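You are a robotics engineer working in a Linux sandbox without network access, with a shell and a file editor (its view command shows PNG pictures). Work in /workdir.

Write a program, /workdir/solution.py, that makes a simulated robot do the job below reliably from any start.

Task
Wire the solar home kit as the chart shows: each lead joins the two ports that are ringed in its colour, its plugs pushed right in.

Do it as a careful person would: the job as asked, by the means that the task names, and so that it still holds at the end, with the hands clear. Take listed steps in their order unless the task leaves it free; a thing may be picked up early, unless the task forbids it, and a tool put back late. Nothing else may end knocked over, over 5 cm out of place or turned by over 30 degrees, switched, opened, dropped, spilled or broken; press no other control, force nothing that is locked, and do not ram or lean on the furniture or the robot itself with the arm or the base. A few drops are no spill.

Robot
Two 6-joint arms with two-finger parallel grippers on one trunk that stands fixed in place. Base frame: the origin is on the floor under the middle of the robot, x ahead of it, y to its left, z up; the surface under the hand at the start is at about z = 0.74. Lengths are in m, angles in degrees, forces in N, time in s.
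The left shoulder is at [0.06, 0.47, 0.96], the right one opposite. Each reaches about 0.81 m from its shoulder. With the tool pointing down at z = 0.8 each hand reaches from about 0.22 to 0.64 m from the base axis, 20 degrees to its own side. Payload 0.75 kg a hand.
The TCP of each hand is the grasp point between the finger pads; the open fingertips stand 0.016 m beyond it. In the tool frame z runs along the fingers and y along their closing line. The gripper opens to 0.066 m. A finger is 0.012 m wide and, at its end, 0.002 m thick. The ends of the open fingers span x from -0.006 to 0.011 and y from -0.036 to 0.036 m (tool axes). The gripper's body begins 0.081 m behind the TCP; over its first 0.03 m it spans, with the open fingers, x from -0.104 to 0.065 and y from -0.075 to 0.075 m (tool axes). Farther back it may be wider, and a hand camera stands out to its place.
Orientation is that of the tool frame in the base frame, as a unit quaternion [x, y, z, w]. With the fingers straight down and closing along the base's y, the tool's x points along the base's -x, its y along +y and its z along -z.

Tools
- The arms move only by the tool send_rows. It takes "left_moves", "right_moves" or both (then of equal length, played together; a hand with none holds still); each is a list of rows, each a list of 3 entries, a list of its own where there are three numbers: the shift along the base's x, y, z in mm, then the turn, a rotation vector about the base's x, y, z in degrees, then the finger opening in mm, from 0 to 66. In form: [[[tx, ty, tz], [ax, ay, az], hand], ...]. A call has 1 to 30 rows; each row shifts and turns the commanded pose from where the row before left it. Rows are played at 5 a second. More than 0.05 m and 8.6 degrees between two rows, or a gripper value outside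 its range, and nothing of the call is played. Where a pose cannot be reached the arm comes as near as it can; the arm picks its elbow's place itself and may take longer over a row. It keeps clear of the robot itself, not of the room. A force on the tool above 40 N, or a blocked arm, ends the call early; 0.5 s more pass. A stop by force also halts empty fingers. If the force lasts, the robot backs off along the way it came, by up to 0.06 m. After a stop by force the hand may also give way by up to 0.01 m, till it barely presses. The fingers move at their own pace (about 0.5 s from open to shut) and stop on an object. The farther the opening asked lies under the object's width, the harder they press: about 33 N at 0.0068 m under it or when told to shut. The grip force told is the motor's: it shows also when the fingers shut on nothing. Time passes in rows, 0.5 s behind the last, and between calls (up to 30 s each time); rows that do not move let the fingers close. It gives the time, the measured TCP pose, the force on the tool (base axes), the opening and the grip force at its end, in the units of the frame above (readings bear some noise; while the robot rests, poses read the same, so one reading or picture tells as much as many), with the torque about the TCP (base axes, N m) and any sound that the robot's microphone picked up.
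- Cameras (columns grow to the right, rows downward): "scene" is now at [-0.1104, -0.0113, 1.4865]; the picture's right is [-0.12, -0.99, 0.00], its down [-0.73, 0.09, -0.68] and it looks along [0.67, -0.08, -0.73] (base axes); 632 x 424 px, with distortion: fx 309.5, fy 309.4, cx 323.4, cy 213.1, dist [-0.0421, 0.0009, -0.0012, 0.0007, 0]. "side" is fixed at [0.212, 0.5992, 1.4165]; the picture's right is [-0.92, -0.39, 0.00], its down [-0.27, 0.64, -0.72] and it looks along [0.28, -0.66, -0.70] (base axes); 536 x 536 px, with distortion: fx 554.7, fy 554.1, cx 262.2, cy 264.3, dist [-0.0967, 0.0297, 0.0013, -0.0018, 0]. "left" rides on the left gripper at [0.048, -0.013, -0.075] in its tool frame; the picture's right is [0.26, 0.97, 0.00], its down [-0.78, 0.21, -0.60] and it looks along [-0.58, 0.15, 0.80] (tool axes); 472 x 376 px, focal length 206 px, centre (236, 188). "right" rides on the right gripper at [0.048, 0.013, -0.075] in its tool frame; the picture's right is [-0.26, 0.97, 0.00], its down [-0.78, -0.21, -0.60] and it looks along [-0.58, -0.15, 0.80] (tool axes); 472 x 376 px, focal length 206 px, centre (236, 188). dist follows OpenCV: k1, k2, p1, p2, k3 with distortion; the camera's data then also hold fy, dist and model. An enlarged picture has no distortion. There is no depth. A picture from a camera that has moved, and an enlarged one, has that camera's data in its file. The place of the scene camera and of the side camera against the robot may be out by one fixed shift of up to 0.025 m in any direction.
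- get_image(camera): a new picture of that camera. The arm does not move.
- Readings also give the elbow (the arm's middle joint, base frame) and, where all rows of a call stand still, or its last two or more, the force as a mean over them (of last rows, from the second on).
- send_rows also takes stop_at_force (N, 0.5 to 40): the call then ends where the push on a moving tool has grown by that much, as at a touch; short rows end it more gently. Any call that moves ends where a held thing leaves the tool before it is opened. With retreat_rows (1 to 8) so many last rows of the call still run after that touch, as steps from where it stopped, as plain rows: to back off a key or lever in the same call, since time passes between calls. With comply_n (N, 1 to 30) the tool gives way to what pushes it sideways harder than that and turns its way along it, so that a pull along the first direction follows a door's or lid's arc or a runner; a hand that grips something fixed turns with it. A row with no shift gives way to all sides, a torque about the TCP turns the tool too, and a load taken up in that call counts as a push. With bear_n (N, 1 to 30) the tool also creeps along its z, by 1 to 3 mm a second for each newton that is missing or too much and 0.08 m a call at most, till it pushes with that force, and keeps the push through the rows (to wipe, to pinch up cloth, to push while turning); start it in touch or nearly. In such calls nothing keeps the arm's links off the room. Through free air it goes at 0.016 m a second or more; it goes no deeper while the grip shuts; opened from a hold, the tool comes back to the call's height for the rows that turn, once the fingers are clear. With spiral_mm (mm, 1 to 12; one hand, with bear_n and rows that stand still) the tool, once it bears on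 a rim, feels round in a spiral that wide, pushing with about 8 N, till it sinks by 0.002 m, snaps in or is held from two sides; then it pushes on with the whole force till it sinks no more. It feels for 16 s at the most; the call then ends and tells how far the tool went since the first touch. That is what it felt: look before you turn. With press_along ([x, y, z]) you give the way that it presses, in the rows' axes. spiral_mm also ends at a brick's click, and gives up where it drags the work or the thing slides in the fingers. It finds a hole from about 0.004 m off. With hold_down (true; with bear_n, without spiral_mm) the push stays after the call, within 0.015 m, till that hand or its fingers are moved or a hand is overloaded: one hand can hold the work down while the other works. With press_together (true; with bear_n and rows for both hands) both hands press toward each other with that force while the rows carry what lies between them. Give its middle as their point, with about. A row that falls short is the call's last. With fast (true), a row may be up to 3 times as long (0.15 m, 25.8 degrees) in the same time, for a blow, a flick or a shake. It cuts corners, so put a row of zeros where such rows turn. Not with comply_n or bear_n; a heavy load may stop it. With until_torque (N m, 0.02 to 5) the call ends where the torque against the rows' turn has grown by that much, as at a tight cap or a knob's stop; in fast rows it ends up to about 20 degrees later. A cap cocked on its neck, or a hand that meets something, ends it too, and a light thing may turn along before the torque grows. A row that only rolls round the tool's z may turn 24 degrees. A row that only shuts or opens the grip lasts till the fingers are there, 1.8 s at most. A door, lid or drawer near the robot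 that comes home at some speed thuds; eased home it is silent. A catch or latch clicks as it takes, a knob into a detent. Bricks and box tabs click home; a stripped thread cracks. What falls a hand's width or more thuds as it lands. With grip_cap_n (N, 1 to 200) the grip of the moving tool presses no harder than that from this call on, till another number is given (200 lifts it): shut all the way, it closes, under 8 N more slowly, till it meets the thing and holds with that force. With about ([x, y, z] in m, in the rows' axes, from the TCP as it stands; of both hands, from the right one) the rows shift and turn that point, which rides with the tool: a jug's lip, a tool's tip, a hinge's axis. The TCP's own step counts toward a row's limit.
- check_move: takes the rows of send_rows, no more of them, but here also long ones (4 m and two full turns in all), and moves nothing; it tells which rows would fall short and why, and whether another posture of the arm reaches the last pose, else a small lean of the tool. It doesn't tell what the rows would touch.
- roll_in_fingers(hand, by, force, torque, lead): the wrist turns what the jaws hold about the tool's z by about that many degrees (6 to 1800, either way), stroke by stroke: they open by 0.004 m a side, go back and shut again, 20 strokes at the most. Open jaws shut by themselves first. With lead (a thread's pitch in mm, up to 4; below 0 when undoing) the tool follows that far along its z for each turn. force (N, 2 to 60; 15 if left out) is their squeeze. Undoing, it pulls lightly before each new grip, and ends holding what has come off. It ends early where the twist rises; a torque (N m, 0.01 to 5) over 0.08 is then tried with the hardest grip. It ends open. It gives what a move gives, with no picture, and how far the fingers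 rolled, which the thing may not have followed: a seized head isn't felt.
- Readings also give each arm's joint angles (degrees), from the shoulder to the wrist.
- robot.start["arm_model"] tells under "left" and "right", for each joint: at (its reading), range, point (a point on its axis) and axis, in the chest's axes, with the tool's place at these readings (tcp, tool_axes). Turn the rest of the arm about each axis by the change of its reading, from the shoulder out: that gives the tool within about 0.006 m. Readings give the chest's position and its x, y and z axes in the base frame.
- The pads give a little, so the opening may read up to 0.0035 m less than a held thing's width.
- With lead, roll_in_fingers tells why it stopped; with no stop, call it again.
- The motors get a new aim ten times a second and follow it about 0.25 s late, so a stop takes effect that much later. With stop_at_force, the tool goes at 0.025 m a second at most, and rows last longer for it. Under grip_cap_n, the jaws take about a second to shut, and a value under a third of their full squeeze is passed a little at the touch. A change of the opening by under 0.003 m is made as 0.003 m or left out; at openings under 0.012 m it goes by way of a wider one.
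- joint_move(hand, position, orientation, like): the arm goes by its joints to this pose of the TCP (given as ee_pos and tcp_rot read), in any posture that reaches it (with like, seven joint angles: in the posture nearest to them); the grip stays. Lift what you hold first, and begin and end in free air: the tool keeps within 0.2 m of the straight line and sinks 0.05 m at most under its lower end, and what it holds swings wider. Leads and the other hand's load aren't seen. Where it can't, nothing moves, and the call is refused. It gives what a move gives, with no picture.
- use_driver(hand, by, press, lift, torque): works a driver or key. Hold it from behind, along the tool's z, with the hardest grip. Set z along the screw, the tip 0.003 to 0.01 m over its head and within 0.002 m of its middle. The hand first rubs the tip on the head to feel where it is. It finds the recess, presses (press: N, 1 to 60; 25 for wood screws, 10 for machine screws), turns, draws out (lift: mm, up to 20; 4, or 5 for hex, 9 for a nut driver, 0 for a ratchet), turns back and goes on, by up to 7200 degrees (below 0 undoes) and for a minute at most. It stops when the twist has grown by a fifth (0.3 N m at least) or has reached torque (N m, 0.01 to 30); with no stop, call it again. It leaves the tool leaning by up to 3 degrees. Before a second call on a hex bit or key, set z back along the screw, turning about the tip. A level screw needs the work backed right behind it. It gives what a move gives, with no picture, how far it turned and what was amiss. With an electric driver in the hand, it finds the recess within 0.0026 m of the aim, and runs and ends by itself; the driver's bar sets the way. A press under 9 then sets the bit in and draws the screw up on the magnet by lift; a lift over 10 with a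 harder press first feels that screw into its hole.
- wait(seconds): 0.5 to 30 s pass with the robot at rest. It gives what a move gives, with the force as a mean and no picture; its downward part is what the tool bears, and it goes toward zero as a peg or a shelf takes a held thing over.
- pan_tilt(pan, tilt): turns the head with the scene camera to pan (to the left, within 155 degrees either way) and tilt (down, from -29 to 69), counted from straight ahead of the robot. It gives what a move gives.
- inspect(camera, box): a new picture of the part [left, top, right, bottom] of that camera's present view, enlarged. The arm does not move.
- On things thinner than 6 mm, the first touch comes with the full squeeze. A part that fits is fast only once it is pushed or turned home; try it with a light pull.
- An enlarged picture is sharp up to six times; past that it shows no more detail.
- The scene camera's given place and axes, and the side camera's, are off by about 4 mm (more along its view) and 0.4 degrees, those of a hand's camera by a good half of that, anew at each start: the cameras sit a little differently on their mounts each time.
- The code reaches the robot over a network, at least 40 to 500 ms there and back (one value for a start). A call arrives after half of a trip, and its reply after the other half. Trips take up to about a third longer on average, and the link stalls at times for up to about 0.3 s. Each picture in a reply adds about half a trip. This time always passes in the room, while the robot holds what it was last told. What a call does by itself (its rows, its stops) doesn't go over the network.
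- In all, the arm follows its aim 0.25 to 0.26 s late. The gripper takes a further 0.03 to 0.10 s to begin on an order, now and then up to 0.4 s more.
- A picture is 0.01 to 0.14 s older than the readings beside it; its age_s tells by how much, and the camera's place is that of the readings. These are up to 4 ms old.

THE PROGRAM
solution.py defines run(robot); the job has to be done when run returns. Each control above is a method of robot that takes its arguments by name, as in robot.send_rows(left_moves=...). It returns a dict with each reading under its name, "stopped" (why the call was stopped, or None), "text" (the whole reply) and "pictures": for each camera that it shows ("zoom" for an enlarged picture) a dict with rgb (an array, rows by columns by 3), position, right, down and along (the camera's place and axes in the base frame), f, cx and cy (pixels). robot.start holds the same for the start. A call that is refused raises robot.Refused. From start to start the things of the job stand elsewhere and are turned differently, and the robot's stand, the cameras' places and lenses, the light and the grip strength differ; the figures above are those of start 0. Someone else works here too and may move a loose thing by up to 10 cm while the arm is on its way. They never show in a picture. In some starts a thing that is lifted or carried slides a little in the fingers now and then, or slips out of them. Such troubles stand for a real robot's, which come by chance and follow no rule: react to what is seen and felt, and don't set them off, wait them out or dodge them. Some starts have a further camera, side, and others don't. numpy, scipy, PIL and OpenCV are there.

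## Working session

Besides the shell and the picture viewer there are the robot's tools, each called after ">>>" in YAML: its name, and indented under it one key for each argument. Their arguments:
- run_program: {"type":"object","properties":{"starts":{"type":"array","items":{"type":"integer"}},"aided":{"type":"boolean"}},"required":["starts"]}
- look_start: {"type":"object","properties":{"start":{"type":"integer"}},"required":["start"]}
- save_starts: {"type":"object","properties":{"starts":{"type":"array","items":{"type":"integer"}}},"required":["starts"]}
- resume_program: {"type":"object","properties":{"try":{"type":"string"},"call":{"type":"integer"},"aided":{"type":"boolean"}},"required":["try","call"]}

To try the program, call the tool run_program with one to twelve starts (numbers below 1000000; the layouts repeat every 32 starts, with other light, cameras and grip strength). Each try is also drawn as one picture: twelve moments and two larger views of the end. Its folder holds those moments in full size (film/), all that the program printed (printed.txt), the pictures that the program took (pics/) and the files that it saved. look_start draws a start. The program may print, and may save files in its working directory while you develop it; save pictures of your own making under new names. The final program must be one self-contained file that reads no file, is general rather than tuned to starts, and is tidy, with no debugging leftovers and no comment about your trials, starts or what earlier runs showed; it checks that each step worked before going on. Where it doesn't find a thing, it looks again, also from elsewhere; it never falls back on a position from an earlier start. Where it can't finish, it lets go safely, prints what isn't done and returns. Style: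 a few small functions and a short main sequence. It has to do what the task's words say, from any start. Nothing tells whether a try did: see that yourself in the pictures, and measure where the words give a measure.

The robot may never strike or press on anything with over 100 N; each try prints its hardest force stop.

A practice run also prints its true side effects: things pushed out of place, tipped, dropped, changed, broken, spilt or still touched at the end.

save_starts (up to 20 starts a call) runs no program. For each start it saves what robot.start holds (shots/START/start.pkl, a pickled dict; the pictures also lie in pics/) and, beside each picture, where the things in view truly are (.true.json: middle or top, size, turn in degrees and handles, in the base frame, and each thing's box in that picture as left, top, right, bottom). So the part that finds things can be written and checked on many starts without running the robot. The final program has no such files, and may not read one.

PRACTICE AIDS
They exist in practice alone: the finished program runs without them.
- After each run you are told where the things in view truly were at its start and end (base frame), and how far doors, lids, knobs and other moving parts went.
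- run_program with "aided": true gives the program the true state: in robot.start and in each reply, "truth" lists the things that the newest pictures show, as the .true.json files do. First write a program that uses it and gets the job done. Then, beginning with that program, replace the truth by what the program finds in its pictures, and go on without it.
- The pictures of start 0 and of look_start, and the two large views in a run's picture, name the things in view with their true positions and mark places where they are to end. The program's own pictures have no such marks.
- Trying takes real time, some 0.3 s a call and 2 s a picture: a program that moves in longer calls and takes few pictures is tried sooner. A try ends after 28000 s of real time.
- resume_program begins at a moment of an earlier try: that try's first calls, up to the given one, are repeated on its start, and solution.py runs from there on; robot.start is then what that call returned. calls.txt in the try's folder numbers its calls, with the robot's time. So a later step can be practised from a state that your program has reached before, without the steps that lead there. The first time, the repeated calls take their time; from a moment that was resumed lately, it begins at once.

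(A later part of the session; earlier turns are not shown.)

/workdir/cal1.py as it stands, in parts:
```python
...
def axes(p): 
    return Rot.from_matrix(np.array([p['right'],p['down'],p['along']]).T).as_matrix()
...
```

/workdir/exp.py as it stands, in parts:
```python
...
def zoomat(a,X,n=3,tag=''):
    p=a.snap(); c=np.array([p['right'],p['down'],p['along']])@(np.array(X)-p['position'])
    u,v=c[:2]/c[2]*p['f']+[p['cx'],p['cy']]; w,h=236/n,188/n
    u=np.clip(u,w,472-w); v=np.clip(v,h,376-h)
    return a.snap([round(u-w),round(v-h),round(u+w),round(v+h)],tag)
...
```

View /workdir/v/a.png

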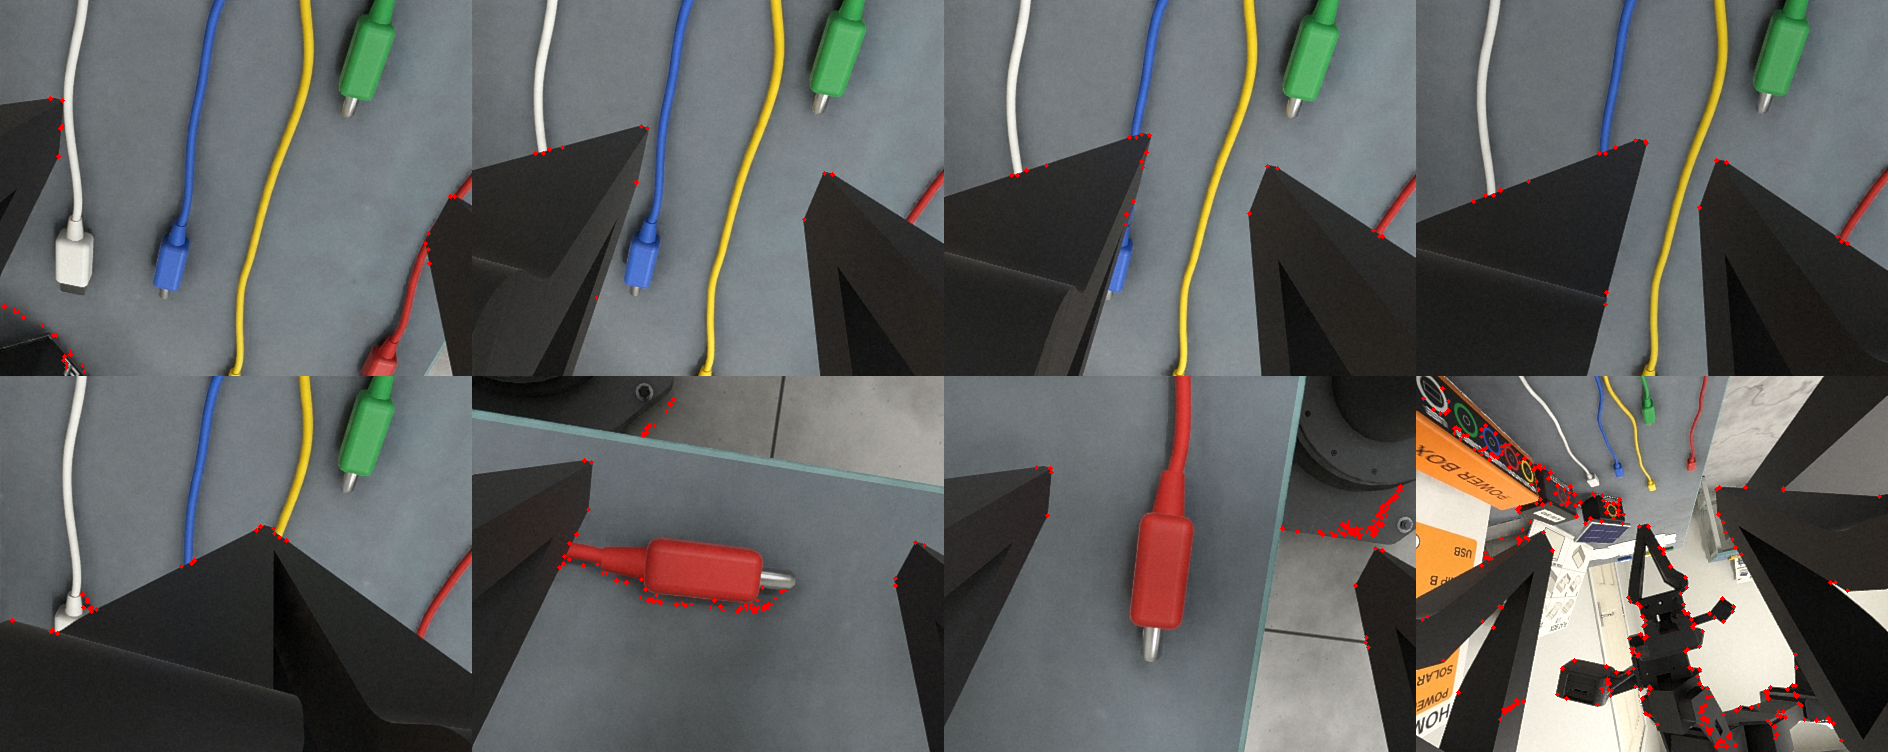

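```bash
cd /workdir
cat > core.py <<'EOF'
import cv2
import numpy as np
from numpy.linalg import inv, norm
from scipy.ndimage import map_coordinates
from scipy.optimize import least_squares
from scipy.spatial.transform import Rotation

MM = 0.001
COLOURS = ("yellow", "red", "blue", "green", "white")
TABLE = 0.74
PORT_Z = TABLE + 27 * MM
PITCH = 34 * MM
RING = (10.4 * MM, 13.4 * MM)
BODY, PIN, HEIGHT, CORNER = 28 * MM, 9.5 * MM, 12 * MM, 3 * MM
WIDTH = {colour: (16 if colour == "white" else 13) * MM for colour in COLOURS}


# ---------------------------------------------------------------- geometry

def frame(pos=(0, 0, 0), yaw=0, pitch=0, roll=0):
    pose = np.eye(4)
    pose[:3, :3] = Rotation.from_euler("ZYX", [yaw, pitch, roll], degrees=True).as_matrix()
    pose[:3, 3] = pos
    return pose


def screw(motion):
    pose = np.eye(4)
    pose[:3, :3] = cv2.Rodrigues(np.array(motion[3:], float))[0]
    pose[:3, 3] = motion[:3]
    return pose


def unscrew(pose):
    return np.r_[pose[:3, 3], Rotation.from_matrix(pose[:3, :3]).as_rotvec()]


def gap(pose, goal):
    """Shift and turn (base axes) that lead from pose to goal."""
    return np.r_[goal[:3, 3] - pose[:3, 3], Rotation.from_matrix(goal[:3, :3] @ pose[:3, :3].T).as_rotvec()]


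def apply(pose, points):
    return points @ pose[:3, :3].T + pose[:3, 3]


def unit(vectors):
    return vectors / norm(vectors, axis=-1, keepdims=True)


def heading(pose):
    return np.degrees(np.arctan2(pose[1, 0], pose[0, 0]))


def raised(pose, height):
    return frame((0, 0, height)) @ pose


# ---------------------------------------------------------------- outlines
# An outline is a list of (colour, points, normals) in the thing's own frame, as seen from an eye.

def edge(eye, start, end, outward, count):
    points = np.linspace(start, end, count)
    normals = unit(np.cross(np.subtract(end, start), points - eye))
    return points, normals * np.sign(normals @ outward)[:, None]


def joined(colour, edges):
    return colour, np.concatenate([e[0] for e in edges]), np.concatenate([e[1] for e in edges])


def plug_outline(colour):
    core = np.array([BODY, WIDTH[colour], HEIGHT]) / 2 - CORNER

    def outline(eye):
        edges = []
        for i, j, k in ((0, 1, 2), (1, 2, 0), (2, 0, 1)):
            for a, b in ((1, 1), (1, -1), (-1, 1), (-1, -1)):
                if (eye[j] * a > core[j]) != (eye[k] * b > core[k]):
                    side = np.eye(3)[j] * a + np.eye(3)[k] * b
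                    half = np.eye(3)[i] * core[i]
                    points, normals = edge(eye, side * core - half, side * core + half, side, 24 if i == 0 else 12)
                    edges.append((points + CORNER * normals, normals))
        across = unit(np.cross([1, 0, 0], eye))
        for side in (across, -across):
            start, end = [-BODY / 2 - 2 * MM, 0, 0] + side * 3.5 * MM, [-BODY / 2 - 9 * MM, 0, 0] + side * 2.7 * MM
            edges.append(edge(eye, start, end, side, 10))
        return [joined(colour, edges)]
    return outline


def ring_outline(places):
    """Rings in the plane x = 0; places maps each colour to its y."""
    angles = np.linspace(0, 2 * np.pi, 40, endpoint=False)
    radial = np.c_[0 * angles, np.cos(angles), np.sin(angles)]

    def outline(eye):
        parts = []
        for colour, y in places.items():
            edges = []
            for radius, sign in zip(RING, (-1, 1)):
                points = radial * radius + [0, y, 0]
                normals = unit(np.cross(np.cross([1, 0, 0], radial), points - eye))
                edges.append((points, normals * sign * np.sign((normals * radial).sum(1))[:, None]))
            parts.append(joined(colour, edges))
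        return parts
    return outline


def finger_outline(opening):
    def outline(eye):
        edges = []
        for s in (-1, 1):
            rear, front = np.array([[4.85 * MM, s * opening / 2, 0], [-4.85 * MM, s * opening / 2, 0]])
            outer = rear + [0, s * 1.8 * MM, 0]
            edges += [edge(eye, rear, front, [0, -s, 0], 20),
                      edge(eye, outer, outer + np.array([1.9, s * 4.7, -10]) * MM, [1, 0, 0], 20),
                      edge(eye, front, front + np.array([-2, 0, -10]) * MM, [0, -s, 0], 20)]
        return [joined("black", edges)]
    return outline


BOX_PLACES = {colour: (2 - k) * PITCH for k, colour in enumerate(COLOURS)}


# ---------------------------------------------------------------- pictures

def camera_pose(picture):
    pose = frame(picture["position"])
    pose[:3, :3] = Rotation.from_matrix(np.c_[picture["right"], picture["down"], picture["along"]]).as_matrix()
    return pose


def likeness(rgb, colour):
    """A map that steps up by about one from the background to a thing of that colour."""
    r, g, b = cv2.GaussianBlur(rgb.astype(np.float32), (0, 0), 0.8).transpose(2, 0, 1)
    top = np.maximum(np.maximum(r, g), b)
    if colour == "white":
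        return 0.9 * np.log(np.minimum(np.minimum(r, g), b) + 20)
    if colour == "black":
        return -np.log(top + 20)
    excess = {"red": lambda: (r - g - 2 * np.maximum(0, g - b)) / 0.55,
              "blue": lambda: (b - (np.maximum(r, g) + r) / 2) / 0.45,
              "green": lambda: (g - np.maximum(r, b)) / 0.4,
              "yellow": lambda: (np.minimum(r, g) - b - 3 * np.maximum(0, 0.78 * r - g)) / 0.55}[colour]()
    return np.clip(excess / (top + 40), 0, 1)


class View:
    """An undistorted picture with the pose of its camera."""

    def __init__(self, picture, pose):
        self.rgb, self.f, self.pose = picture["rgb"], picture["f"], pose
        self.centre = np.array([picture["cx"], picture["cy"]]) - 0.5
        self.maps = {}

    def project(self, points):
        seen = apply(inv(self.pose), points)
        return seen[..., :2] / seen[..., 2:] * self.f + self.centre

    def sample(self, colour, points):
        if colour not in self.maps:
            self.maps[colour] = likeness(self.rgb, colour)
        pixels = self.project(points)
        return map_coordinates(self.maps[colour], [pixels[..., 1], pixels[..., 0]], order=1, cval=np.nan)

    def eye(self, pose):
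        return apply(inv(pose), self.pose[:3, 3])

    def contrast(self, colour, points, offsets):
        return np.nan_to_num(self.sample(colour, points - offsets) - self.sample(colour, points + offsets))

    def search(self, outline, poses, shifts, blur=1.5 * MM):
        """Of all poses with all shifts (base axes), the one whose outline shows best, and its score."""
        best = (-np.inf, None)
        for pose in poses:
            steps = [self.contrast(colour, apply(pose, points[::2]) + shifts[:, None],
                                   normals[::2] @ pose[:3, :3].T * blur)
                     for colour, points, normals in outline(self.eye(pose))]
            scores = np.clip(np.concatenate(steps, 1) / 0.4, -1, 1).mean(1)
            if scores.max() > best[0]:
                best = (scores.max(), frame(shifts[scores.argmax()]) @ pose)
        return best[1], best[0]

    def across(self, pose, reach, step):
        """A grid of shifts at right angles to the line of sight."""
        ray = unit(pose[:3, 3] - self.pose[:3, 3])
        first = unit(np.cross(ray, self.pose[:3, 0]))
        return grid(reach, step)[:, :2] @ np.array([first, np.cross(ray, first)])

    def edges(self, part, pose, reach, pixel):
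        """How far the picture's edges lie from the outline's points along their normals; NaN where none is."""
        colour, points, normals = part
        steps = np.arange(-reach - pixel, reach + 1.01 * pixel, pixel / 2)
        normals = (normals @ pose[:3, :3].T)[:, None]
        drop = self.contrast(colour, apply(pose, points)[:, None] + normals * steps[:, None],
                             normals * max(1.2 * pixel, 0.25 * MM))
        before, middle, after = drop[:, :-2], drop[:, 1:-1], drop[:, 2:]
        peaks = (middle >= before) & (middle > after) & (middle > 0.1)
        merit = peaks * np.sqrt(abs(middle)) * (1 - 0.5 * (steps[1:-1] / steps[-1]) ** 2)
        at = np.arange(len(points)), merit.argmax(1)
        fine = pixel / 4 * (after - before)[at] / np.maximum((2 * middle - before - after)[at], 1e-6)
        return np.where(peaks[at], steps[1:-1][at[1]] + fine, np.nan)

    def fit(self, outline, pose, sigma, reaches=(2, 1.5, 1, 0.7, 0.5), prior=None):
        """Draws the outline onto the picture's edges. Gives the pose and the share of the outline that is seen.

        sigma tells how far the pose may lie from the prior: three shifts in mm, three turns in degrees, own axes.
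        """
        prior = pose if prior is None else prior
        firmness = np.diag(np.r_[np.multiply(sigma[:3], MM), np.radians(sigma[3:])] ** -2)
        pixel = norm(self.eye(pose)) / self.f
        for reach in np.multiply(reaches, MM):
            parts = outline(self.eye(pose))
            offsets = np.concatenate([self.edges(part, pose, reach, pixel) for part in parts])
            found = np.isfinite(offsets)
            slopes = np.concatenate([np.c_[normals, np.cross(points, normals)] for _, points, normals in parts])[found]
            pull, motion = firmness @ unscrew(inv(pose) @ prior), np.zeros(6)
            for width in np.array([1, 0.7, 0.5, 0.35, 0.25]) * reach + pixel / 4:
                misses = offsets[found] - slopes @ motion
                weighted = slopes.T / ((1 + (misses / width) ** 2) * (0.3 * MM + pixel / 2)) ** 2
                motion = np.linalg.solve(weighted @ slopes + firmness, weighted @ offsets[found] + pull)
            self.last = (pose, parts, offsets, found, abs(misses) < 0.25 * MM + pixel / 2)
            pose = pose @ screw(motion)
        return pose, np.sum(abs(misses) < 0.25 * MM + pixel / 2) / len(offsets)


def grid(reach, step):
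    ticks = np.arange(-round(reach / step), round(reach / step) + 1) * step
    return np.array([(x, y, 0) for x in ticks for y in ticks])


def stitch(tiles):
    """One picture from enlarged pictures of the same camera."""
    f = tiles[0]["f"]
    corners = np.array([(np.array([[0, 0], t["rgb"].shape[1::-1]]) - [t["cx"], t["cy"]]) * f / t["f"] for t in tiles])
    low, high = corners[:, 0].min(0), corners[:, 1].max(0)
    size = tuple((high - low).astype(int))
    rgb = np.zeros((size[1], size[0], 3), np.uint8)
    for tile, corner in zip(tiles, corners):
        scale = f / tile["f"]
        warp = np.c_[np.eye(2) * scale, corner[0] - low + (scale - 1) / 2]
        cv2.warpAffine(tile["rgb"], warp, size, rgb, borderMode=cv2.BORDER_TRANSPARENT)
    return dict(tiles[0], rgb=rgb, cx=-low[0], cy=-low[1])


def plan_view(view, colour, centre, half, z):
    """The colour's map on a level plane, one cell to a millimetre, and the cells' places."""
    x, y = np.meshgrid(*[c + np.arange(-h, h, MM) for c, h in zip(centre, half)], indexing="ij")
    places = np.stack([x, y, np.full_like(x, z)], -1)
    values = view.sample(colour, places).astype(np.float32)
    if colour == "white":
        values -= np.nanmedian(values)
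    return np.nan_to_num(values), places


def summits(values, places, floor, count):
    tops = (values == cv2.dilate(values, np.ones((21, 21)))) & (values > floor)
    return places[tops][np.argsort(-values[tops])[:count]]


def disc(size):
    return cv2.getStructuringElement(cv2.MORPH_ELLIPSE, (size, size))


def find_rings(view, colour, centre):
    values, places = plan_view(view, colour, centre, (0.25, 0.6), PORT_Z)
    hollows = cv2.GaussianBlur(cv2.morphologyEx(values, cv2.MORPH_BLACKHAT, disc(23)), (0, 0), 4)
    outline, rings = ring_outline({colour: 0}), []
    for place in summits(hollows, places, 0.15, 25):
        pose, score = view.search(outline, [frame(place, yaw) for yaw in range(-60, 61, 15)], grid(4 * MM, MM))
        if score > 0.35:
            pose, seen = view.fit(outline, pose, (5, 5, 0.01, 0.01, 0.01, 15))
            if seen > 0.65 and all(norm(gap(pose, other)[:3]) > 0.02 for _, other in rings):
                rings.append((seen + score, pose))
    return [pose for _, pose in sorted(rings, key=lambda ring: -ring[0])[:2]]
EOF
cat > t1.py <<'EOF'
from core import *
import pickle,time
np.set_printoptions(precision=1,suppress=True,linewidth=190)
D=pickle.load(open('mosaics.pkl','rb'))
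for s,d in D.items():
    t=time.time(); v=View(d['pic'],camera_pose(d['pic']))
    R={c:find_rings(v,c,(.45,0)) for c in COLOURS}
    if any(len(r)<2 for r in R.values()): print(s,{c:len(r) for c,r in R.items()}); continue
    b=min(R['blue'],key=lambda p:min(norm(gap(p,r)[:3]) for r in R['red']))
    box,seen=v.fit(ring_outline(BOX_PLACES),b,(30,30,30,.4,.4,10),(3,3,2,1.5,1,.7,.5))
    v.pose=raised(v.pose,PORT_Z-box[2,3]); dz=box[2,3]-PORT_Z; box=raised(box,-dz)
    R={c:find_rings(v,c,(.45,0)) for c in COLOURS}
    out=[max(R[c],key=lambda p:norm(gap(p,box@frame((0,BOX_PLACES[c],0)))[:3])) for c in COLOURS]
    print(s,'dz %.1f'%(dz*1e3),box[:2,3]*1e3,round(heading(box),1),round(seen,2),*[np.r_[(inv(box)@p)[:2,3]*1e3,heading(p)] for p in out],round(time.time()-t,1))
EOF
python3 t1.py
```

```text
0 {'yellow': 0, 'red': 0, 'blue': 0, 'green': 0, 'white': 2}
11 {'yellow': 0, 'red': 0, 'blue': 0, 'green': 0, 'white': 2}
13 {'yellow': 0, 'red': 0, 'blue': 0, 'green': 0, 'white': 2}
14 {'yellow': 0, 'red': 0, 'blue': 0, 'green': 0, 'white': 2}
18 {'yellow': 0, 'red': 0, 'blue': 0, 'green': 0, 'white': 2}
21 {'yellow': 0, 'red': 0, 'blue': 0, 'green': 0, 'white': 2}
24 {'yellow': 0, 'red': 0, 'blue': 0, 'green': 0, 'white': 2}
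25 {'yellow': 0, 'red': 0, 'blue': 0, 'green': 0, 'white': 2}
26 {'yellow': 0, 'red': 0, 'blue': 0, 'green': 0, 'white': 2}
3 {'yellow': 0, 'red': 0, 'blue': 0, 'green': 0, 'white': 2}
```

```bash
cd /workdir && ls && cat core.py && cat t1.py
```

```text
__pycache__
cal1.py
cal2.py
core.py
devlib.py
dims.py
exp.py
kin.py
mont.py
mosaics.pkl
pics
runs
shots
solution.py
st.py
start0
t1.py
v
vis.py
import cv2
import numpy as np
from numpy.linalg import inv, norm
from scipy.ndimage import map_coordinates
from scipy.optimize import least_squares
from scipy.spatial.transform import Rotation

MM = 0.001
COLOURS = ("yellow", "red", "blue", "green", "white")
TABLE = 0.74
PORT_Z = TABLE + 27 * MM
PITCH = 34 * MM
RING = (10.4 * MM, 13.4 * MM)
BODY, PIN, HEIGHT, CORNER = 28 * MM, 9.5 * MM, 12 * MM, 3 * MM
WIDTH = {colour: (16 if colour == "white" else 13) * MM for colour in COLOURS}


# ---------------------------------------------------------------- geometry

def frame(pos=(0, 0, 0), yaw=0, pitch=0, roll=0):
    pose = np.eye(4)
    pose[:3, :3] = Rotation.from_euler("ZYX", [yaw, pitch, roll], degrees=True).as_matrix()
    pose[:3, 3] = pos
    return pose


def screw(motion):
    pose = np.eye(4)
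    pose[:3, :3] = cv2.Rodrigues(np.array(motion[3:], float))[0]
    pose[:3, 3] = motion[:3]
    return pose


def unscrew(pose):
    return np.r_[pose[:3, 3], Rotation.from_matrix(pose[:3, :3]).as_rotvec()]


def gap(pose, goal):
    """Shift and turn (base axes) that lead from pose to goal."""
    return np.r_[goal[:3, 3] - pose[:3, 3], Rotation.from_matrix(goal[:3, :3] @ pose[:3, :3].T).as_rotvec()]


def apply(pose, points):
    return points @ pose[:3, :3].T + pose[:3, 3]


def unit(vectors):
    return vectors / norm(vectors, axis=-1, keepdims=True)


def heading(pose):
    return np.degrees(np.arctan2(pose[1, 0], pose[0, 0]))


def raised(pose, height):
    return frame((0, 0, height)) @ pose


# ---------------------------------------------------------------- outlines
# An outline is a list of (colour, points, normals) in the thing's own frame, as seen from an eye.

def edge(eye, start, end, outward, count):
    points = np.linspace(start, end, count)
    normals = unit(np.cross(np.subtract(end, start), points - eye))
    return points, normals * np.sign(normals @ outward)[:, None]


def joined(colour, edges):
    return colour, np.concatenate([e[0] for e in edges]), np.concatenate([e[1] for e in edges])


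def plug_outline(colour):
    core = np.array([BODY, WIDTH[colour], HEIGHT]) / 2 - CORNER

    def outline(eye):
        edges = []
        for i, j, k in ((0, 1, 2), (1, 2, 0), (2, 0, 1)):
            for a, b in ((1, 1), (1, -1), (-1, 1), (-1, -1)):
                if (eye[j] * a > core[j]) != (eye[k] * b > core[k]):
                    side = np.eye(3)[j] * a + np.eye(3)[k] * b
                    half = np.eye(3)[i] * core[i]
                    points, normals = edge(eye, side * core - half, side * core + half, side, 24 if i == 0 else 12)
                    edges.append((points + CORNER * normals, normals))
        across = unit(np.cross([1, 0, 0], eye))
        for side in (across, -across):
            start, end = [-BODY / 2 - 2 * MM, 0, 0] + side * 3.5 * MM, [-BODY / 2 - 9 * MM, 0, 0] + side * 2.7 * MM
            edges.append(edge(eye, start, end, side, 10))
        return [joined(colour, edges)]
    return outline


def ring_outline(places):
    """Rings in the plane x = 0; places maps each colour to its y."""
    angles = np.linspace(0, 2 * np.pi, 40, endpoint=False)
    radial = np.c_[0 * angles, np.cos(angles), np.sin(angles)]

    def outline(eye):
        parts = []
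        for colour, y in places.items():
            edges = []
            for radius, sign in zip(RING, (-1, 1)):
                points = radial * radius + [0, y, 0]
                normals = unit(np.cross(np.cross([1, 0, 0], radial), points - eye))
                edges.append((points, normals * sign * np.sign((normals * radial).sum(1))[:, None]))
            parts.append(joined(colour, edges))
        return parts
    return outline


def finger_outline(opening):
    def outline(eye):
        edges = []
        for s in (-1, 1):
            rear, front = np.array([[4.85 * MM, s * opening / 2, 0], [-4.85 * MM, s * opening / 2, 0]])
            outer = rear + [0, s * 1.8 * MM, 0]
            edges += [edge(eye, rear, front, [0, -s, 0], 20),
                      edge(eye, outer, outer + np.array([1.9, s * 4.7, -10]) * MM, [1, 0, 0], 20),
                      edge(eye, front, front + np.array([-2, 0, -10]) * MM, [0, -s, 0], 20)]
        return [joined("black", edges)]
    return outline


BOX_PLACES = {colour: (2 - k) * PITCH for k, colour in enumerate(COLOURS)}


# ---------------------------------------------------------------- pictures

def camera_pose(picture):
    pose = frame(picture["position"])
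    pose[:3, :3] = Rotation.from_matrix(np.c_[picture["right"], picture["down"], picture["along"]]).as_matrix()
    return pose


def likeness(rgb, colour):
    """A map that steps up by about one from the background to a thing of that colour."""
    r, g, b = cv2.GaussianBlur(rgb.astype(np.float32), (0, 0), 0.8).transpose(2, 0, 1)
    top = np.maximum(np.maximum(r, g), b)
    if colour == "white":
        return 0.9 * np.log(np.minimum(np.minimum(r, g), b) + 20)
    if colour == "black":
        return -np.log(top + 20)
    excess = {"red": lambda: (r - g - 2 * np.maximum(0, g - b)) / 0.55,
              "blue": lambda: (b - (np.maximum(r, g) + r) / 2) / 0.45,
              "green": lambda: (g - np.maximum(r, b)) / 0.4,
              "yellow": lambda: (np.minimum(r, g) - b - 3 * np.maximum(0, 0.78 * r - g)) / 0.55}[colour]()
    return np.clip(excess / (top + 40), 0, 1)


class View:
    """An undistorted picture with the pose of its camera."""

    def __init__(self, picture, pose):
        self.rgb, self.f, self.pose = picture["rgb"], picture["f"], pose
        self.centre = np.array([picture["cx"], picture["cy"]]) - 0.5
        self.maps = {}

    def project(self, points):
        seen = apply(inv(self.pose), points)
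        return seen[..., :2] / seen[..., 2:] * self.f + self.centre

    def sample(self, colour, points):
        if colour not in self.maps:
            self.maps[colour] = likeness(self.rgb, colour)
        pixels = self.project(points)
        return map_coordinates(self.maps[colour], [pixels[..., 1], pixels[..., 0]], order=1, cval=np.nan)

    def eye(self, pose):
        return apply(inv(pose), self.pose[:3, 3])

    def contrast(self, colour, points, offsets):
        return np.nan_to_num(self.sample(colour, points - offsets) - self.sample(colour, points + offsets))

    def search(self, outline, poses, shifts, blur=1.5 * MM):
        """Of all poses with all shifts (base axes), the one whose outline shows best, and its score."""
        best = (-np.inf, None)
        for pose in poses:
            steps = [self.contrast(colour, apply(pose, points[::2]) + shifts[:, None],
                                   normals[::2] @ pose[:3, :3].T * blur)
                     for colour, points, normals in outline(self.eye(pose))]
            scores = np.clip(np.concatenate(steps, 1) / 0.4, -1, 1).mean(1)
            if scores.max() > best[0]:
                best = (scores.max(), frame(shifts[scores.argmax()]) @ pose)
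        return best[1], best[0]

    def across(self, pose, reach, step):
        """A grid of shifts at right angles to the line of sight."""
        ray = unit(pose[:3, 3] - self.pose[:3, 3])
        first = unit(np.cross(ray, self.pose[:3, 0]))
        return grid(reach, step)[:, :2] @ np.array([first, np.cross(ray, first)])

    def edges(self, part, pose, reach, pixel):
        """How far the picture's edges lie from the outline's points along their normals; NaN where none is."""
        colour, points, normals = part
        steps = np.arange(-reach - pixel, reach + 1.01 * pixel, pixel / 2)
        normals = (normals @ pose[:3, :3].T)[:, None]
        drop = self.contrast(colour, apply(pose, points)[:, None] + normals * steps[:, None],
                             normals * max(1.2 * pixel, 0.25 * MM))
        before, middle, after = drop[:, :-2], drop[:, 1:-1], drop[:, 2:]
        peaks = (middle >= before) & (middle > after) & (middle > 0.1)
        merit = peaks * np.sqrt(abs(middle)) * (1 - 0.5 * (steps[1:-1] / steps[-1]) ** 2)
        at = np.arange(len(points)), merit.argmax(1)
        fine = pixel / 4 * (after - before)[at] / np.maximum((2 * middle - before - after)[at], 1e-6)
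        return np.where(peaks[at], steps[1:-1][at[1]] + fine, np.nan)

    def fit(self, outline, pose, sigma, reaches=(2, 1.5, 1, 0.7, 0.5), prior=None):
        """Draws the outline onto the picture's edges. Gives the pose and the share of the outline that is seen.

        sigma tells how far the pose may lie from the prior: three shifts in mm, three turns in degrees, own axes.
        """
        prior = pose if prior is None else prior
        firmness = np.diag(np.r_[np.multiply(sigma[:3], MM), np.radians(sigma[3:])] ** -2)
        pixel = norm(self.eye(pose)) / self.f
        for reach in np.multiply(reaches, MM):
            parts = outline(self.eye(pose))
            offsets = np.concatenate([self.edges(part, pose, reach, pixel) for part in parts])
            found = np.isfinite(offsets)
            slopes = np.concatenate([np.c_[normals, np.cross(points, normals)] for _, points, normals in parts])[found]
            pull, motion = firmness @ unscrew(inv(pose) @ prior), np.zeros(6)
            for width in np.array([1, 0.7, 0.5, 0.35, 0.25]) * reach + pixel / 4:
                misses = offsets[found] - slopes @ motion
                weighted = slopes.T / ((1 + (misses / width) ** 2) * (0.3 * MM + pixel / 2)) ** 2
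                motion = np.linalg.solve(weighted @ slopes + firmness, weighted @ offsets[found] + pull)
            self.last = (pose, parts, offsets, found, abs(misses) < 0.25 * MM + pixel / 2)
            pose = pose @ screw(motion)
        return pose, np.sum(abs(misses) < 0.25 * MM + pixel / 2) / len(offsets)


def grid(reach, step):
    ticks = np.arange(-round(reach / step), round(reach / step) + 1) * step
    return np.array([(x, y, 0) for x in ticks for y in ticks])


def stitch(tiles):
    """One picture from enlarged pictures of the same camera."""
    f = tiles[0]["f"]
    corners = np.array([(np.array([[0, 0], t["rgb"].shape[1::-1]]) - [t["cx"], t["cy"]]) * f / t["f"] for t in tiles])
    low, high = corners[:, 0].min(0), corners[:, 1].max(0)
    size = tuple((high - low).astype(int))
    rgb = np.zeros((size[1], size[0], 3), np.uint8)
    for tile, corner in zip(tiles, corners):
        scale = f / tile["f"]
        warp = np.c_[np.eye(2) * scale, corner[0] - low + (scale - 1) / 2]
        cv2.warpAffine(tile["rgb"], warp, size, rgb, borderMode=cv2.BORDER_TRANSPARENT)
    return dict(tiles[0], rgb=rgb, cx=-low[0], cy=-low[1])


def plan_view(view, colour, centre, half, z):
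    """The colour's map on a level plane, one cell to a millimetre, and the cells' places."""
    x, y = np.meshgrid(*[c + np.arange(-h, h, MM) for c, h in zip(centre, half)], indexing="ij")
    places = np.stack([x, y, np.full_like(x, z)], -1)
    values = view.sample(colour, places).astype(np.float32)
    if colour == "white":
        values -= np.nanmedian(values)
    return np.nan_to_num(values), places


def summits(values, places, floor, count):
    tops = (values == cv2.dilate(values, np.ones((21, 21)))) & (values > floor)
    return places[tops][np.argsort(-values[tops])[:count]]


def disc(size):
    return cv2.getStructuringElement(cv2.MORPH_ELLIPSE, (size, size))


def find_rings(view, colour, centre):
    values, places = plan_view(view, colour, centre, (0.25, 0.6), PORT_Z)
    hollows = cv2.GaussianBlur(cv2.morphologyEx(values, cv2.MORPH_BLACKHAT, disc(23)), (0, 0), 4)
    outline, rings = ring_outline({colour: 0}), []
    for place in summits(hollows, places, 0.15, 25):
        pose, score = view.search(outline, [frame(place, yaw) for yaw in range(-60, 61, 15)], grid(4 * MM, MM))
        if score > 0.35:
            pose, seen = view.fit(outline, pose, (5, 5, 0.01, 0.01, 0.01, 15))
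            if seen > 0.65 and all(norm(gap(pose, other)[:3]) > 0.02 for _, other in rings):
                rings.append((seen + score, pose))
    return [pose for _, pose in sorted(rings, key=lambda ring: -ring[0])[:2]]
from core import *
import pickle,time
np.set_printoptions(precision=1,suppress=True,linewidth=190)
D=pickle.load(open('mosaics.pkl','rb'))
for s,d in D.items():
    t=time.time(); v=View(d['pic'],camera_pose(d['pic']))
    R={c:find_rings(v,c,(.45,0)) for c in COLOURS}
    if any(len(r)<2 for r in R.values()): print(s,{c:len(r) for c,r in R.items()}); continue
    b=min(R['blue'],key=lambda p:min(norm(gap(p,r)[:3]) for r in R['red']))
    box,seen=v.fit(ring_outline(BOX_PLACES),b,(30,30,30,.4,.4,10),(3,3,2,1.5,1,.7,.5))
    v.pose=raised(v.pose,PORT_Z-box[2,3]); dz=box[2,3]-PORT_Z; box=raised(box,-dz)
    R={c:find_rings(v,c,(.45,0)) for c in COLOURS}
    out=[max(R[c],key=lambda p:norm(gap(p,box@frame((0,BOX_PLACES[c],0)))[:3])) for c in COLOURS]
    print(s,'dz %.1f'%(dz*1e3),box[:2,3]*1e3,round(heading(box),1),round(seen,2),*[np.r_[(inv(box)@p)[:2,3]*1e3,heading(p)] for p in out],round(time.time()-t,1))
```

```bash
cd /workdir && cat kin.py devlib.py exp.py mont.py cal2.py
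```

```text
import numpy as np
from scipy.spatial.transform import Rotation as Rot
J6=[0,1,3,4,5,6]
def turn(axis,a):
    x,y,z=axis; K=np.array([[0,-z,y],[z,0,-x],[-y,x,0]]); return np.eye(3)+np.sin(a)*K+(1-np.cos(a))*K@K
class Kin:
    def __init__(s,start,hand):
        m=start['arm_model'][hand]; c=np.array(start['chest position'])
        s.q0=np.array(m['at'])[J6]; s.lim=np.array(m['range'])[J6]; s.pt=np.array(m['point'])[J6]+c
        s.ax=np.array(m['axis'])[J6]; s.ax/=np.linalg.norm(s.ax,axis=1)[:,None]
        s.T0=np.eye(4); s.T0[:3,:3]=Rot.from_matrix(np.array(m['tool_axes']).T).as_matrix(); s.T0[:3,3]=m['tcp']+c
    def fk(s,q,jac=False):
        T=np.eye(4); ax=[];pt=[]
        for a,p,d in zip(s.ax,s.pt,np.radians(q-s.q0)):
            ax.append(T[:3,:3]@a); pt.append(T[:3,:3]@p+T[:3,3])
            S=np.eye(4); S[:3,:3]=turn(a,d); S[:3,3]=p-S[:3,:3]@p; T=T@S
        T=T@s.T0
        if not jac: return T
        return T,np.r_[np.cross(ax,T[:3,3]-np.array(pt)).T,np.array(ax).T]*np.pi/180
    def ik(s,G,q):
        q=np.array(q,float)
        for i in range(60):
            T,J=s.fk(q,True); e=np.r_[G[:3,3]-T[:3,3],Rot.from_matrix(G[:3,:3]@T[:3,:3].T).as_rotvec()]
            if abs(e).max()<1e-6: return q
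            d=np.linalg.solve(J.T@J+1e-9*np.eye(6),J.T@e); q+=d*min(1,15/abs(d).max())
        return None
def mat(p,R):
    T=np.eye(4); T[:3,:3]=R.as_matrix(); T[:3,3]=p; return T
if __name__=='__main__':
    import pickle
    np.set_printoptions(precision=2,suppress=True,linewidth=170)
    st=pickle.load(open('shots/0/start.pkl','rb')); L=pickle.load(open('runs/005_start0/log.pkl','rb'))
    for e in L[1:8]+L[-14:-7]:
        h=e['hand']; K=Kin(st,h); r=e['r']; q=np.array(r[h+'_joint angles'])[J6]; T=K.fk(q); M=mat(r[h+'_ee_pos'],Rot.from_quat(r[h+'_tcp_rot']))
        qc=K.ik(mat(e['cmd'][0],Rot.from_quat(e['cmd'][1])),q)
        print(h,(T[:3,3]-M[:3,3])*1000,Rot.from_matrix(T[:3,:3]@M[:3,:3].T).as_rotvec(degrees=True),K.ik(M,q)-q,None if qc is None else qc-q)
import numpy as np, pickle, cv2, os
from scipy.spatial.transform import Rotation as Rot
DOWN=Rot.from_quat([0,1,0,0])
def ori(yaw,tilt,roll=0): return Rot.from_euler('ZYX',[yaw,-tilt,roll],degrees=True)*DOWN
LOG=[]
class Arm:
    def __init__(s,robot,hand):
        s.robot,s.hand=robot,hand; s.r=robot.start
        s.p,s.R=s.pose(); s.g=s.r[hand+'_opening']*1000; s.g=min(66,s.g)
    def pose(s): return np.array(s.r[s.hand+'_ee_pos']),Rot.from_quat(s.r[s.hand+'_tcp_rot'])
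    def rows(s,rows,**k):
        s.r=s.robot.send_rows(**{s.hand+'_moves':[[[float(x) for x in a],[float(x) for x in b],float(g)] for a,b,g in rows]},**k)
        for a,b,g in rows:
            s.p=s.p+np.array(a)/1000; s.R=Rot.from_rotvec(b,degrees=True)*s.R; s.g=g
        if s.r['stopped']: print('STOP',s.r['stopped'])
        return s.r
    def go(s,p=None,R=None,g=None,v=35,w=7,still=1,**k):
        p=s.p if p is None else np.array(p); R=s.R if R is None else R; g=s.g if g is None else g
        d=(p-s.p)*1000; a=(R*s.R.inv()).as_rotvec(degrees=True)
        n=int(max(np.linalg.norm(d)/v,np.linalg.norm(a)/w))+1
        rows=[[d/n,a/n,g]]*n+[[[0,0,0],[0,0,0],g]]*still
        for i in range(0,len(rows),30): s.rows(rows[i:i+30],**k)
        return s.r
    def show(s,tag=''):
        p,R=s.pose()
        print(tag,'t',s.r['time_s'],'pos',p,'err',np.round((p-s.p)*1000,1),'rot',np.round((R*s.R.inv()).as_rotvec(degrees=True),1),'F',s.r[s.hand+'_contact_force'],'op',s.r[s.hand+'_opening'],s.r[s.hand+'_grasp_force'])
    def snap(s,box=None,tag=''):
        z=s.robot.inspect(camera=s.hand,box=box) if box else s.robot.get_image(camera=s.hand)
        pic=z['pictures']['zoom' if box else s.hand]
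        LOG.append(dict(tag=tag,hand=s.hand,pic=pic,r={k:v for k,v in s.r.items() if k!='pictures'},cmd=(s.p.copy(),s.R.as_quat())))
        return pic
def dump(): pickle.dump(LOG,open('log.pkl','wb'))
import sys; sys.path.insert(0,'/workdir')
from kin import *
np.set_printoptions(precision=2,suppress=True,linewidth=170)
def zoomat(a,X,n=3,tag=''):
    p=a.snap(); c=np.array([p['right'],p['down'],p['along']])@(np.array(X)-p['position'])
    u,v=c[:2]/c[2]*p['f']+[p['cx'],p['cy']]; w,h=236/n,188/n
    u=np.clip(u,w,472-w); v=np.clip(v,h,376-h)
    return a.snap([round(u-w),round(v-h),round(u+w),round(v+h)],tag)
def run(robot):
    A={h:Arm(robot,h) for h in ('left','right')}
    park={'left':[0.22,0.52,1.02],'right':[0.22,-0.52,1.02]}
    for h in A: A[h].go(park[h],ori(0,0),66)
    a=A['left']; b=A['right']
    for P in ([.287,.237,.746],[.45,.202,.746]):
        P=np.array(P)
        a.go(P+[0,0,.1],ori(0,0))
        for yaw,tilt,off in [(0,-30,(0,0,.035)),(90,-30,(0,0,.035)),(90,20,(0,-.02,.035)),(0,20,(-.025,0,.035)),(-90,20,(0,.02,.035))]:
            if P[0]>.4 and tilt<0: off=(off[0]-.01,off[1],.05); tilt=-10
            a.go(a.p+[0,0,.03],ori(yaw,0)); a.go(P+off,ori(yaw,tilt)); a.show(); zoomat(a,P,2.5,'plug')
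        a.go(P+[0,0,.1],ori(0,0))
    a.go([.38,.06,.90],ori(0,0),12)
    b.go([.38,-.2,.95],ori(0,0)); b.go([.38,-.17,.93],ori(90,0)); b.go([.38,-.12,.93],ori(90,50),66); b.show(); zoomat(b,a.pose()[0]+[0,0,.03],1.3,'finger')
    a.go(R=ori(90,0));zoomat(b,a.pose()[0]+[0,0,.03],1.3,'finger')
    for g in (66,30,20,12,0):
        a.go(g=g,still=4); a.show(); a.snap([157,100,315,226],'tips')
    dump()
import sys,cv2,numpy as np
def mont(ims,cols,path,scale=1):
    h=max(i.shape[0] for i in ims); w=max(i.shape[1] for i in ims)
    rows=(len(ims)+cols-1)//cols
    M=np.zeros((rows*h,cols*w,3),np.uint8)
    for k,i in enumerate(ims):
        M[k//cols*h:k//cols*h+i.shape[0],k%cols*w:k%cols*w+i.shape[1]]=i
    if scale!=1: M=cv2.resize(M,None,fx=scale,fy=scale,interpolation=cv2.INTER_CUBIC if scale>1 else cv2.INTER_AREA)
    cv2.imwrite(path,M)
if __name__=='__main__':
    out=sys.argv[1]; cols=int(sys.argv[2]); sc=float(sys.argv[3])
    ims=[]
    for p in sys.argv[4:]:
        i=cv2.imread(p); cv2.putText(i,p.split('/')[-1][:-4],(3,12),0,.45,(255,0,255),1); ims.append(i)
    mont(ims,cols,out,sc)
from cal1 import *
from kin import *
np.set_printoptions(precision=2,suppress=True,linewidth=170)
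st=pickle.load(open('shots/0/start.pkl','rb')); L=pickle.load(open('runs/005_start0/log.pkl','rb'))
C=np.array([0.515,0.02,0.765]); K={h:Kin(st,h) for h in('left','right')}; obs=[]
for e in L[1:]:
    if e['tag']!='cal': continue
    o=pose(e['pic'],C,r0=.0119)
    if o is None: continue
    h=e['hand']; r=e['r']; M=mat(r[h+'_ee_pos'],Rot.from_quat(r[h+'_tcp_rot'])); q=np.array(r[h+'_joint angles'])[J6]
    cam=np.eye(4); cam[:3,:3]=axes(e['pic']); cam[:3,3]=e['pic']['position']; X=np.linalg.inv(M)@cam
    B=np.eye(4); B[:3,:3]=o[0]; B[:3,3]=o[1]
    obs.append((h,q,X,B@np.linalg.inv(X)))
print(obs[0][2][:3]*1000,obs[-1][2][:3]*1000)
def f(x):
    W=mat(C+x[12:15]/1000,Rot.from_euler('z',x[15],degrees=True)); res=[]
    for h,q,X,B in obs:
        T=K[h].fk(q+(x[:6] if h=='left' else x[6:12])); G=W@B
        res.append(np.r_[(T[:3,3]-G[:3,3])*1000,Rot.from_matrix(T[:3,:3]@G[:3,:3].T).as_rotvec(degrees=True)*3])
    return np.r_[np.ravel(res),x[:12]*.5]
s=least_squares(f,np.zeros(16)); print(s.x); print(s.fun[:-12].reshape(-1,6)/[1,1,1,3,3,3])
```

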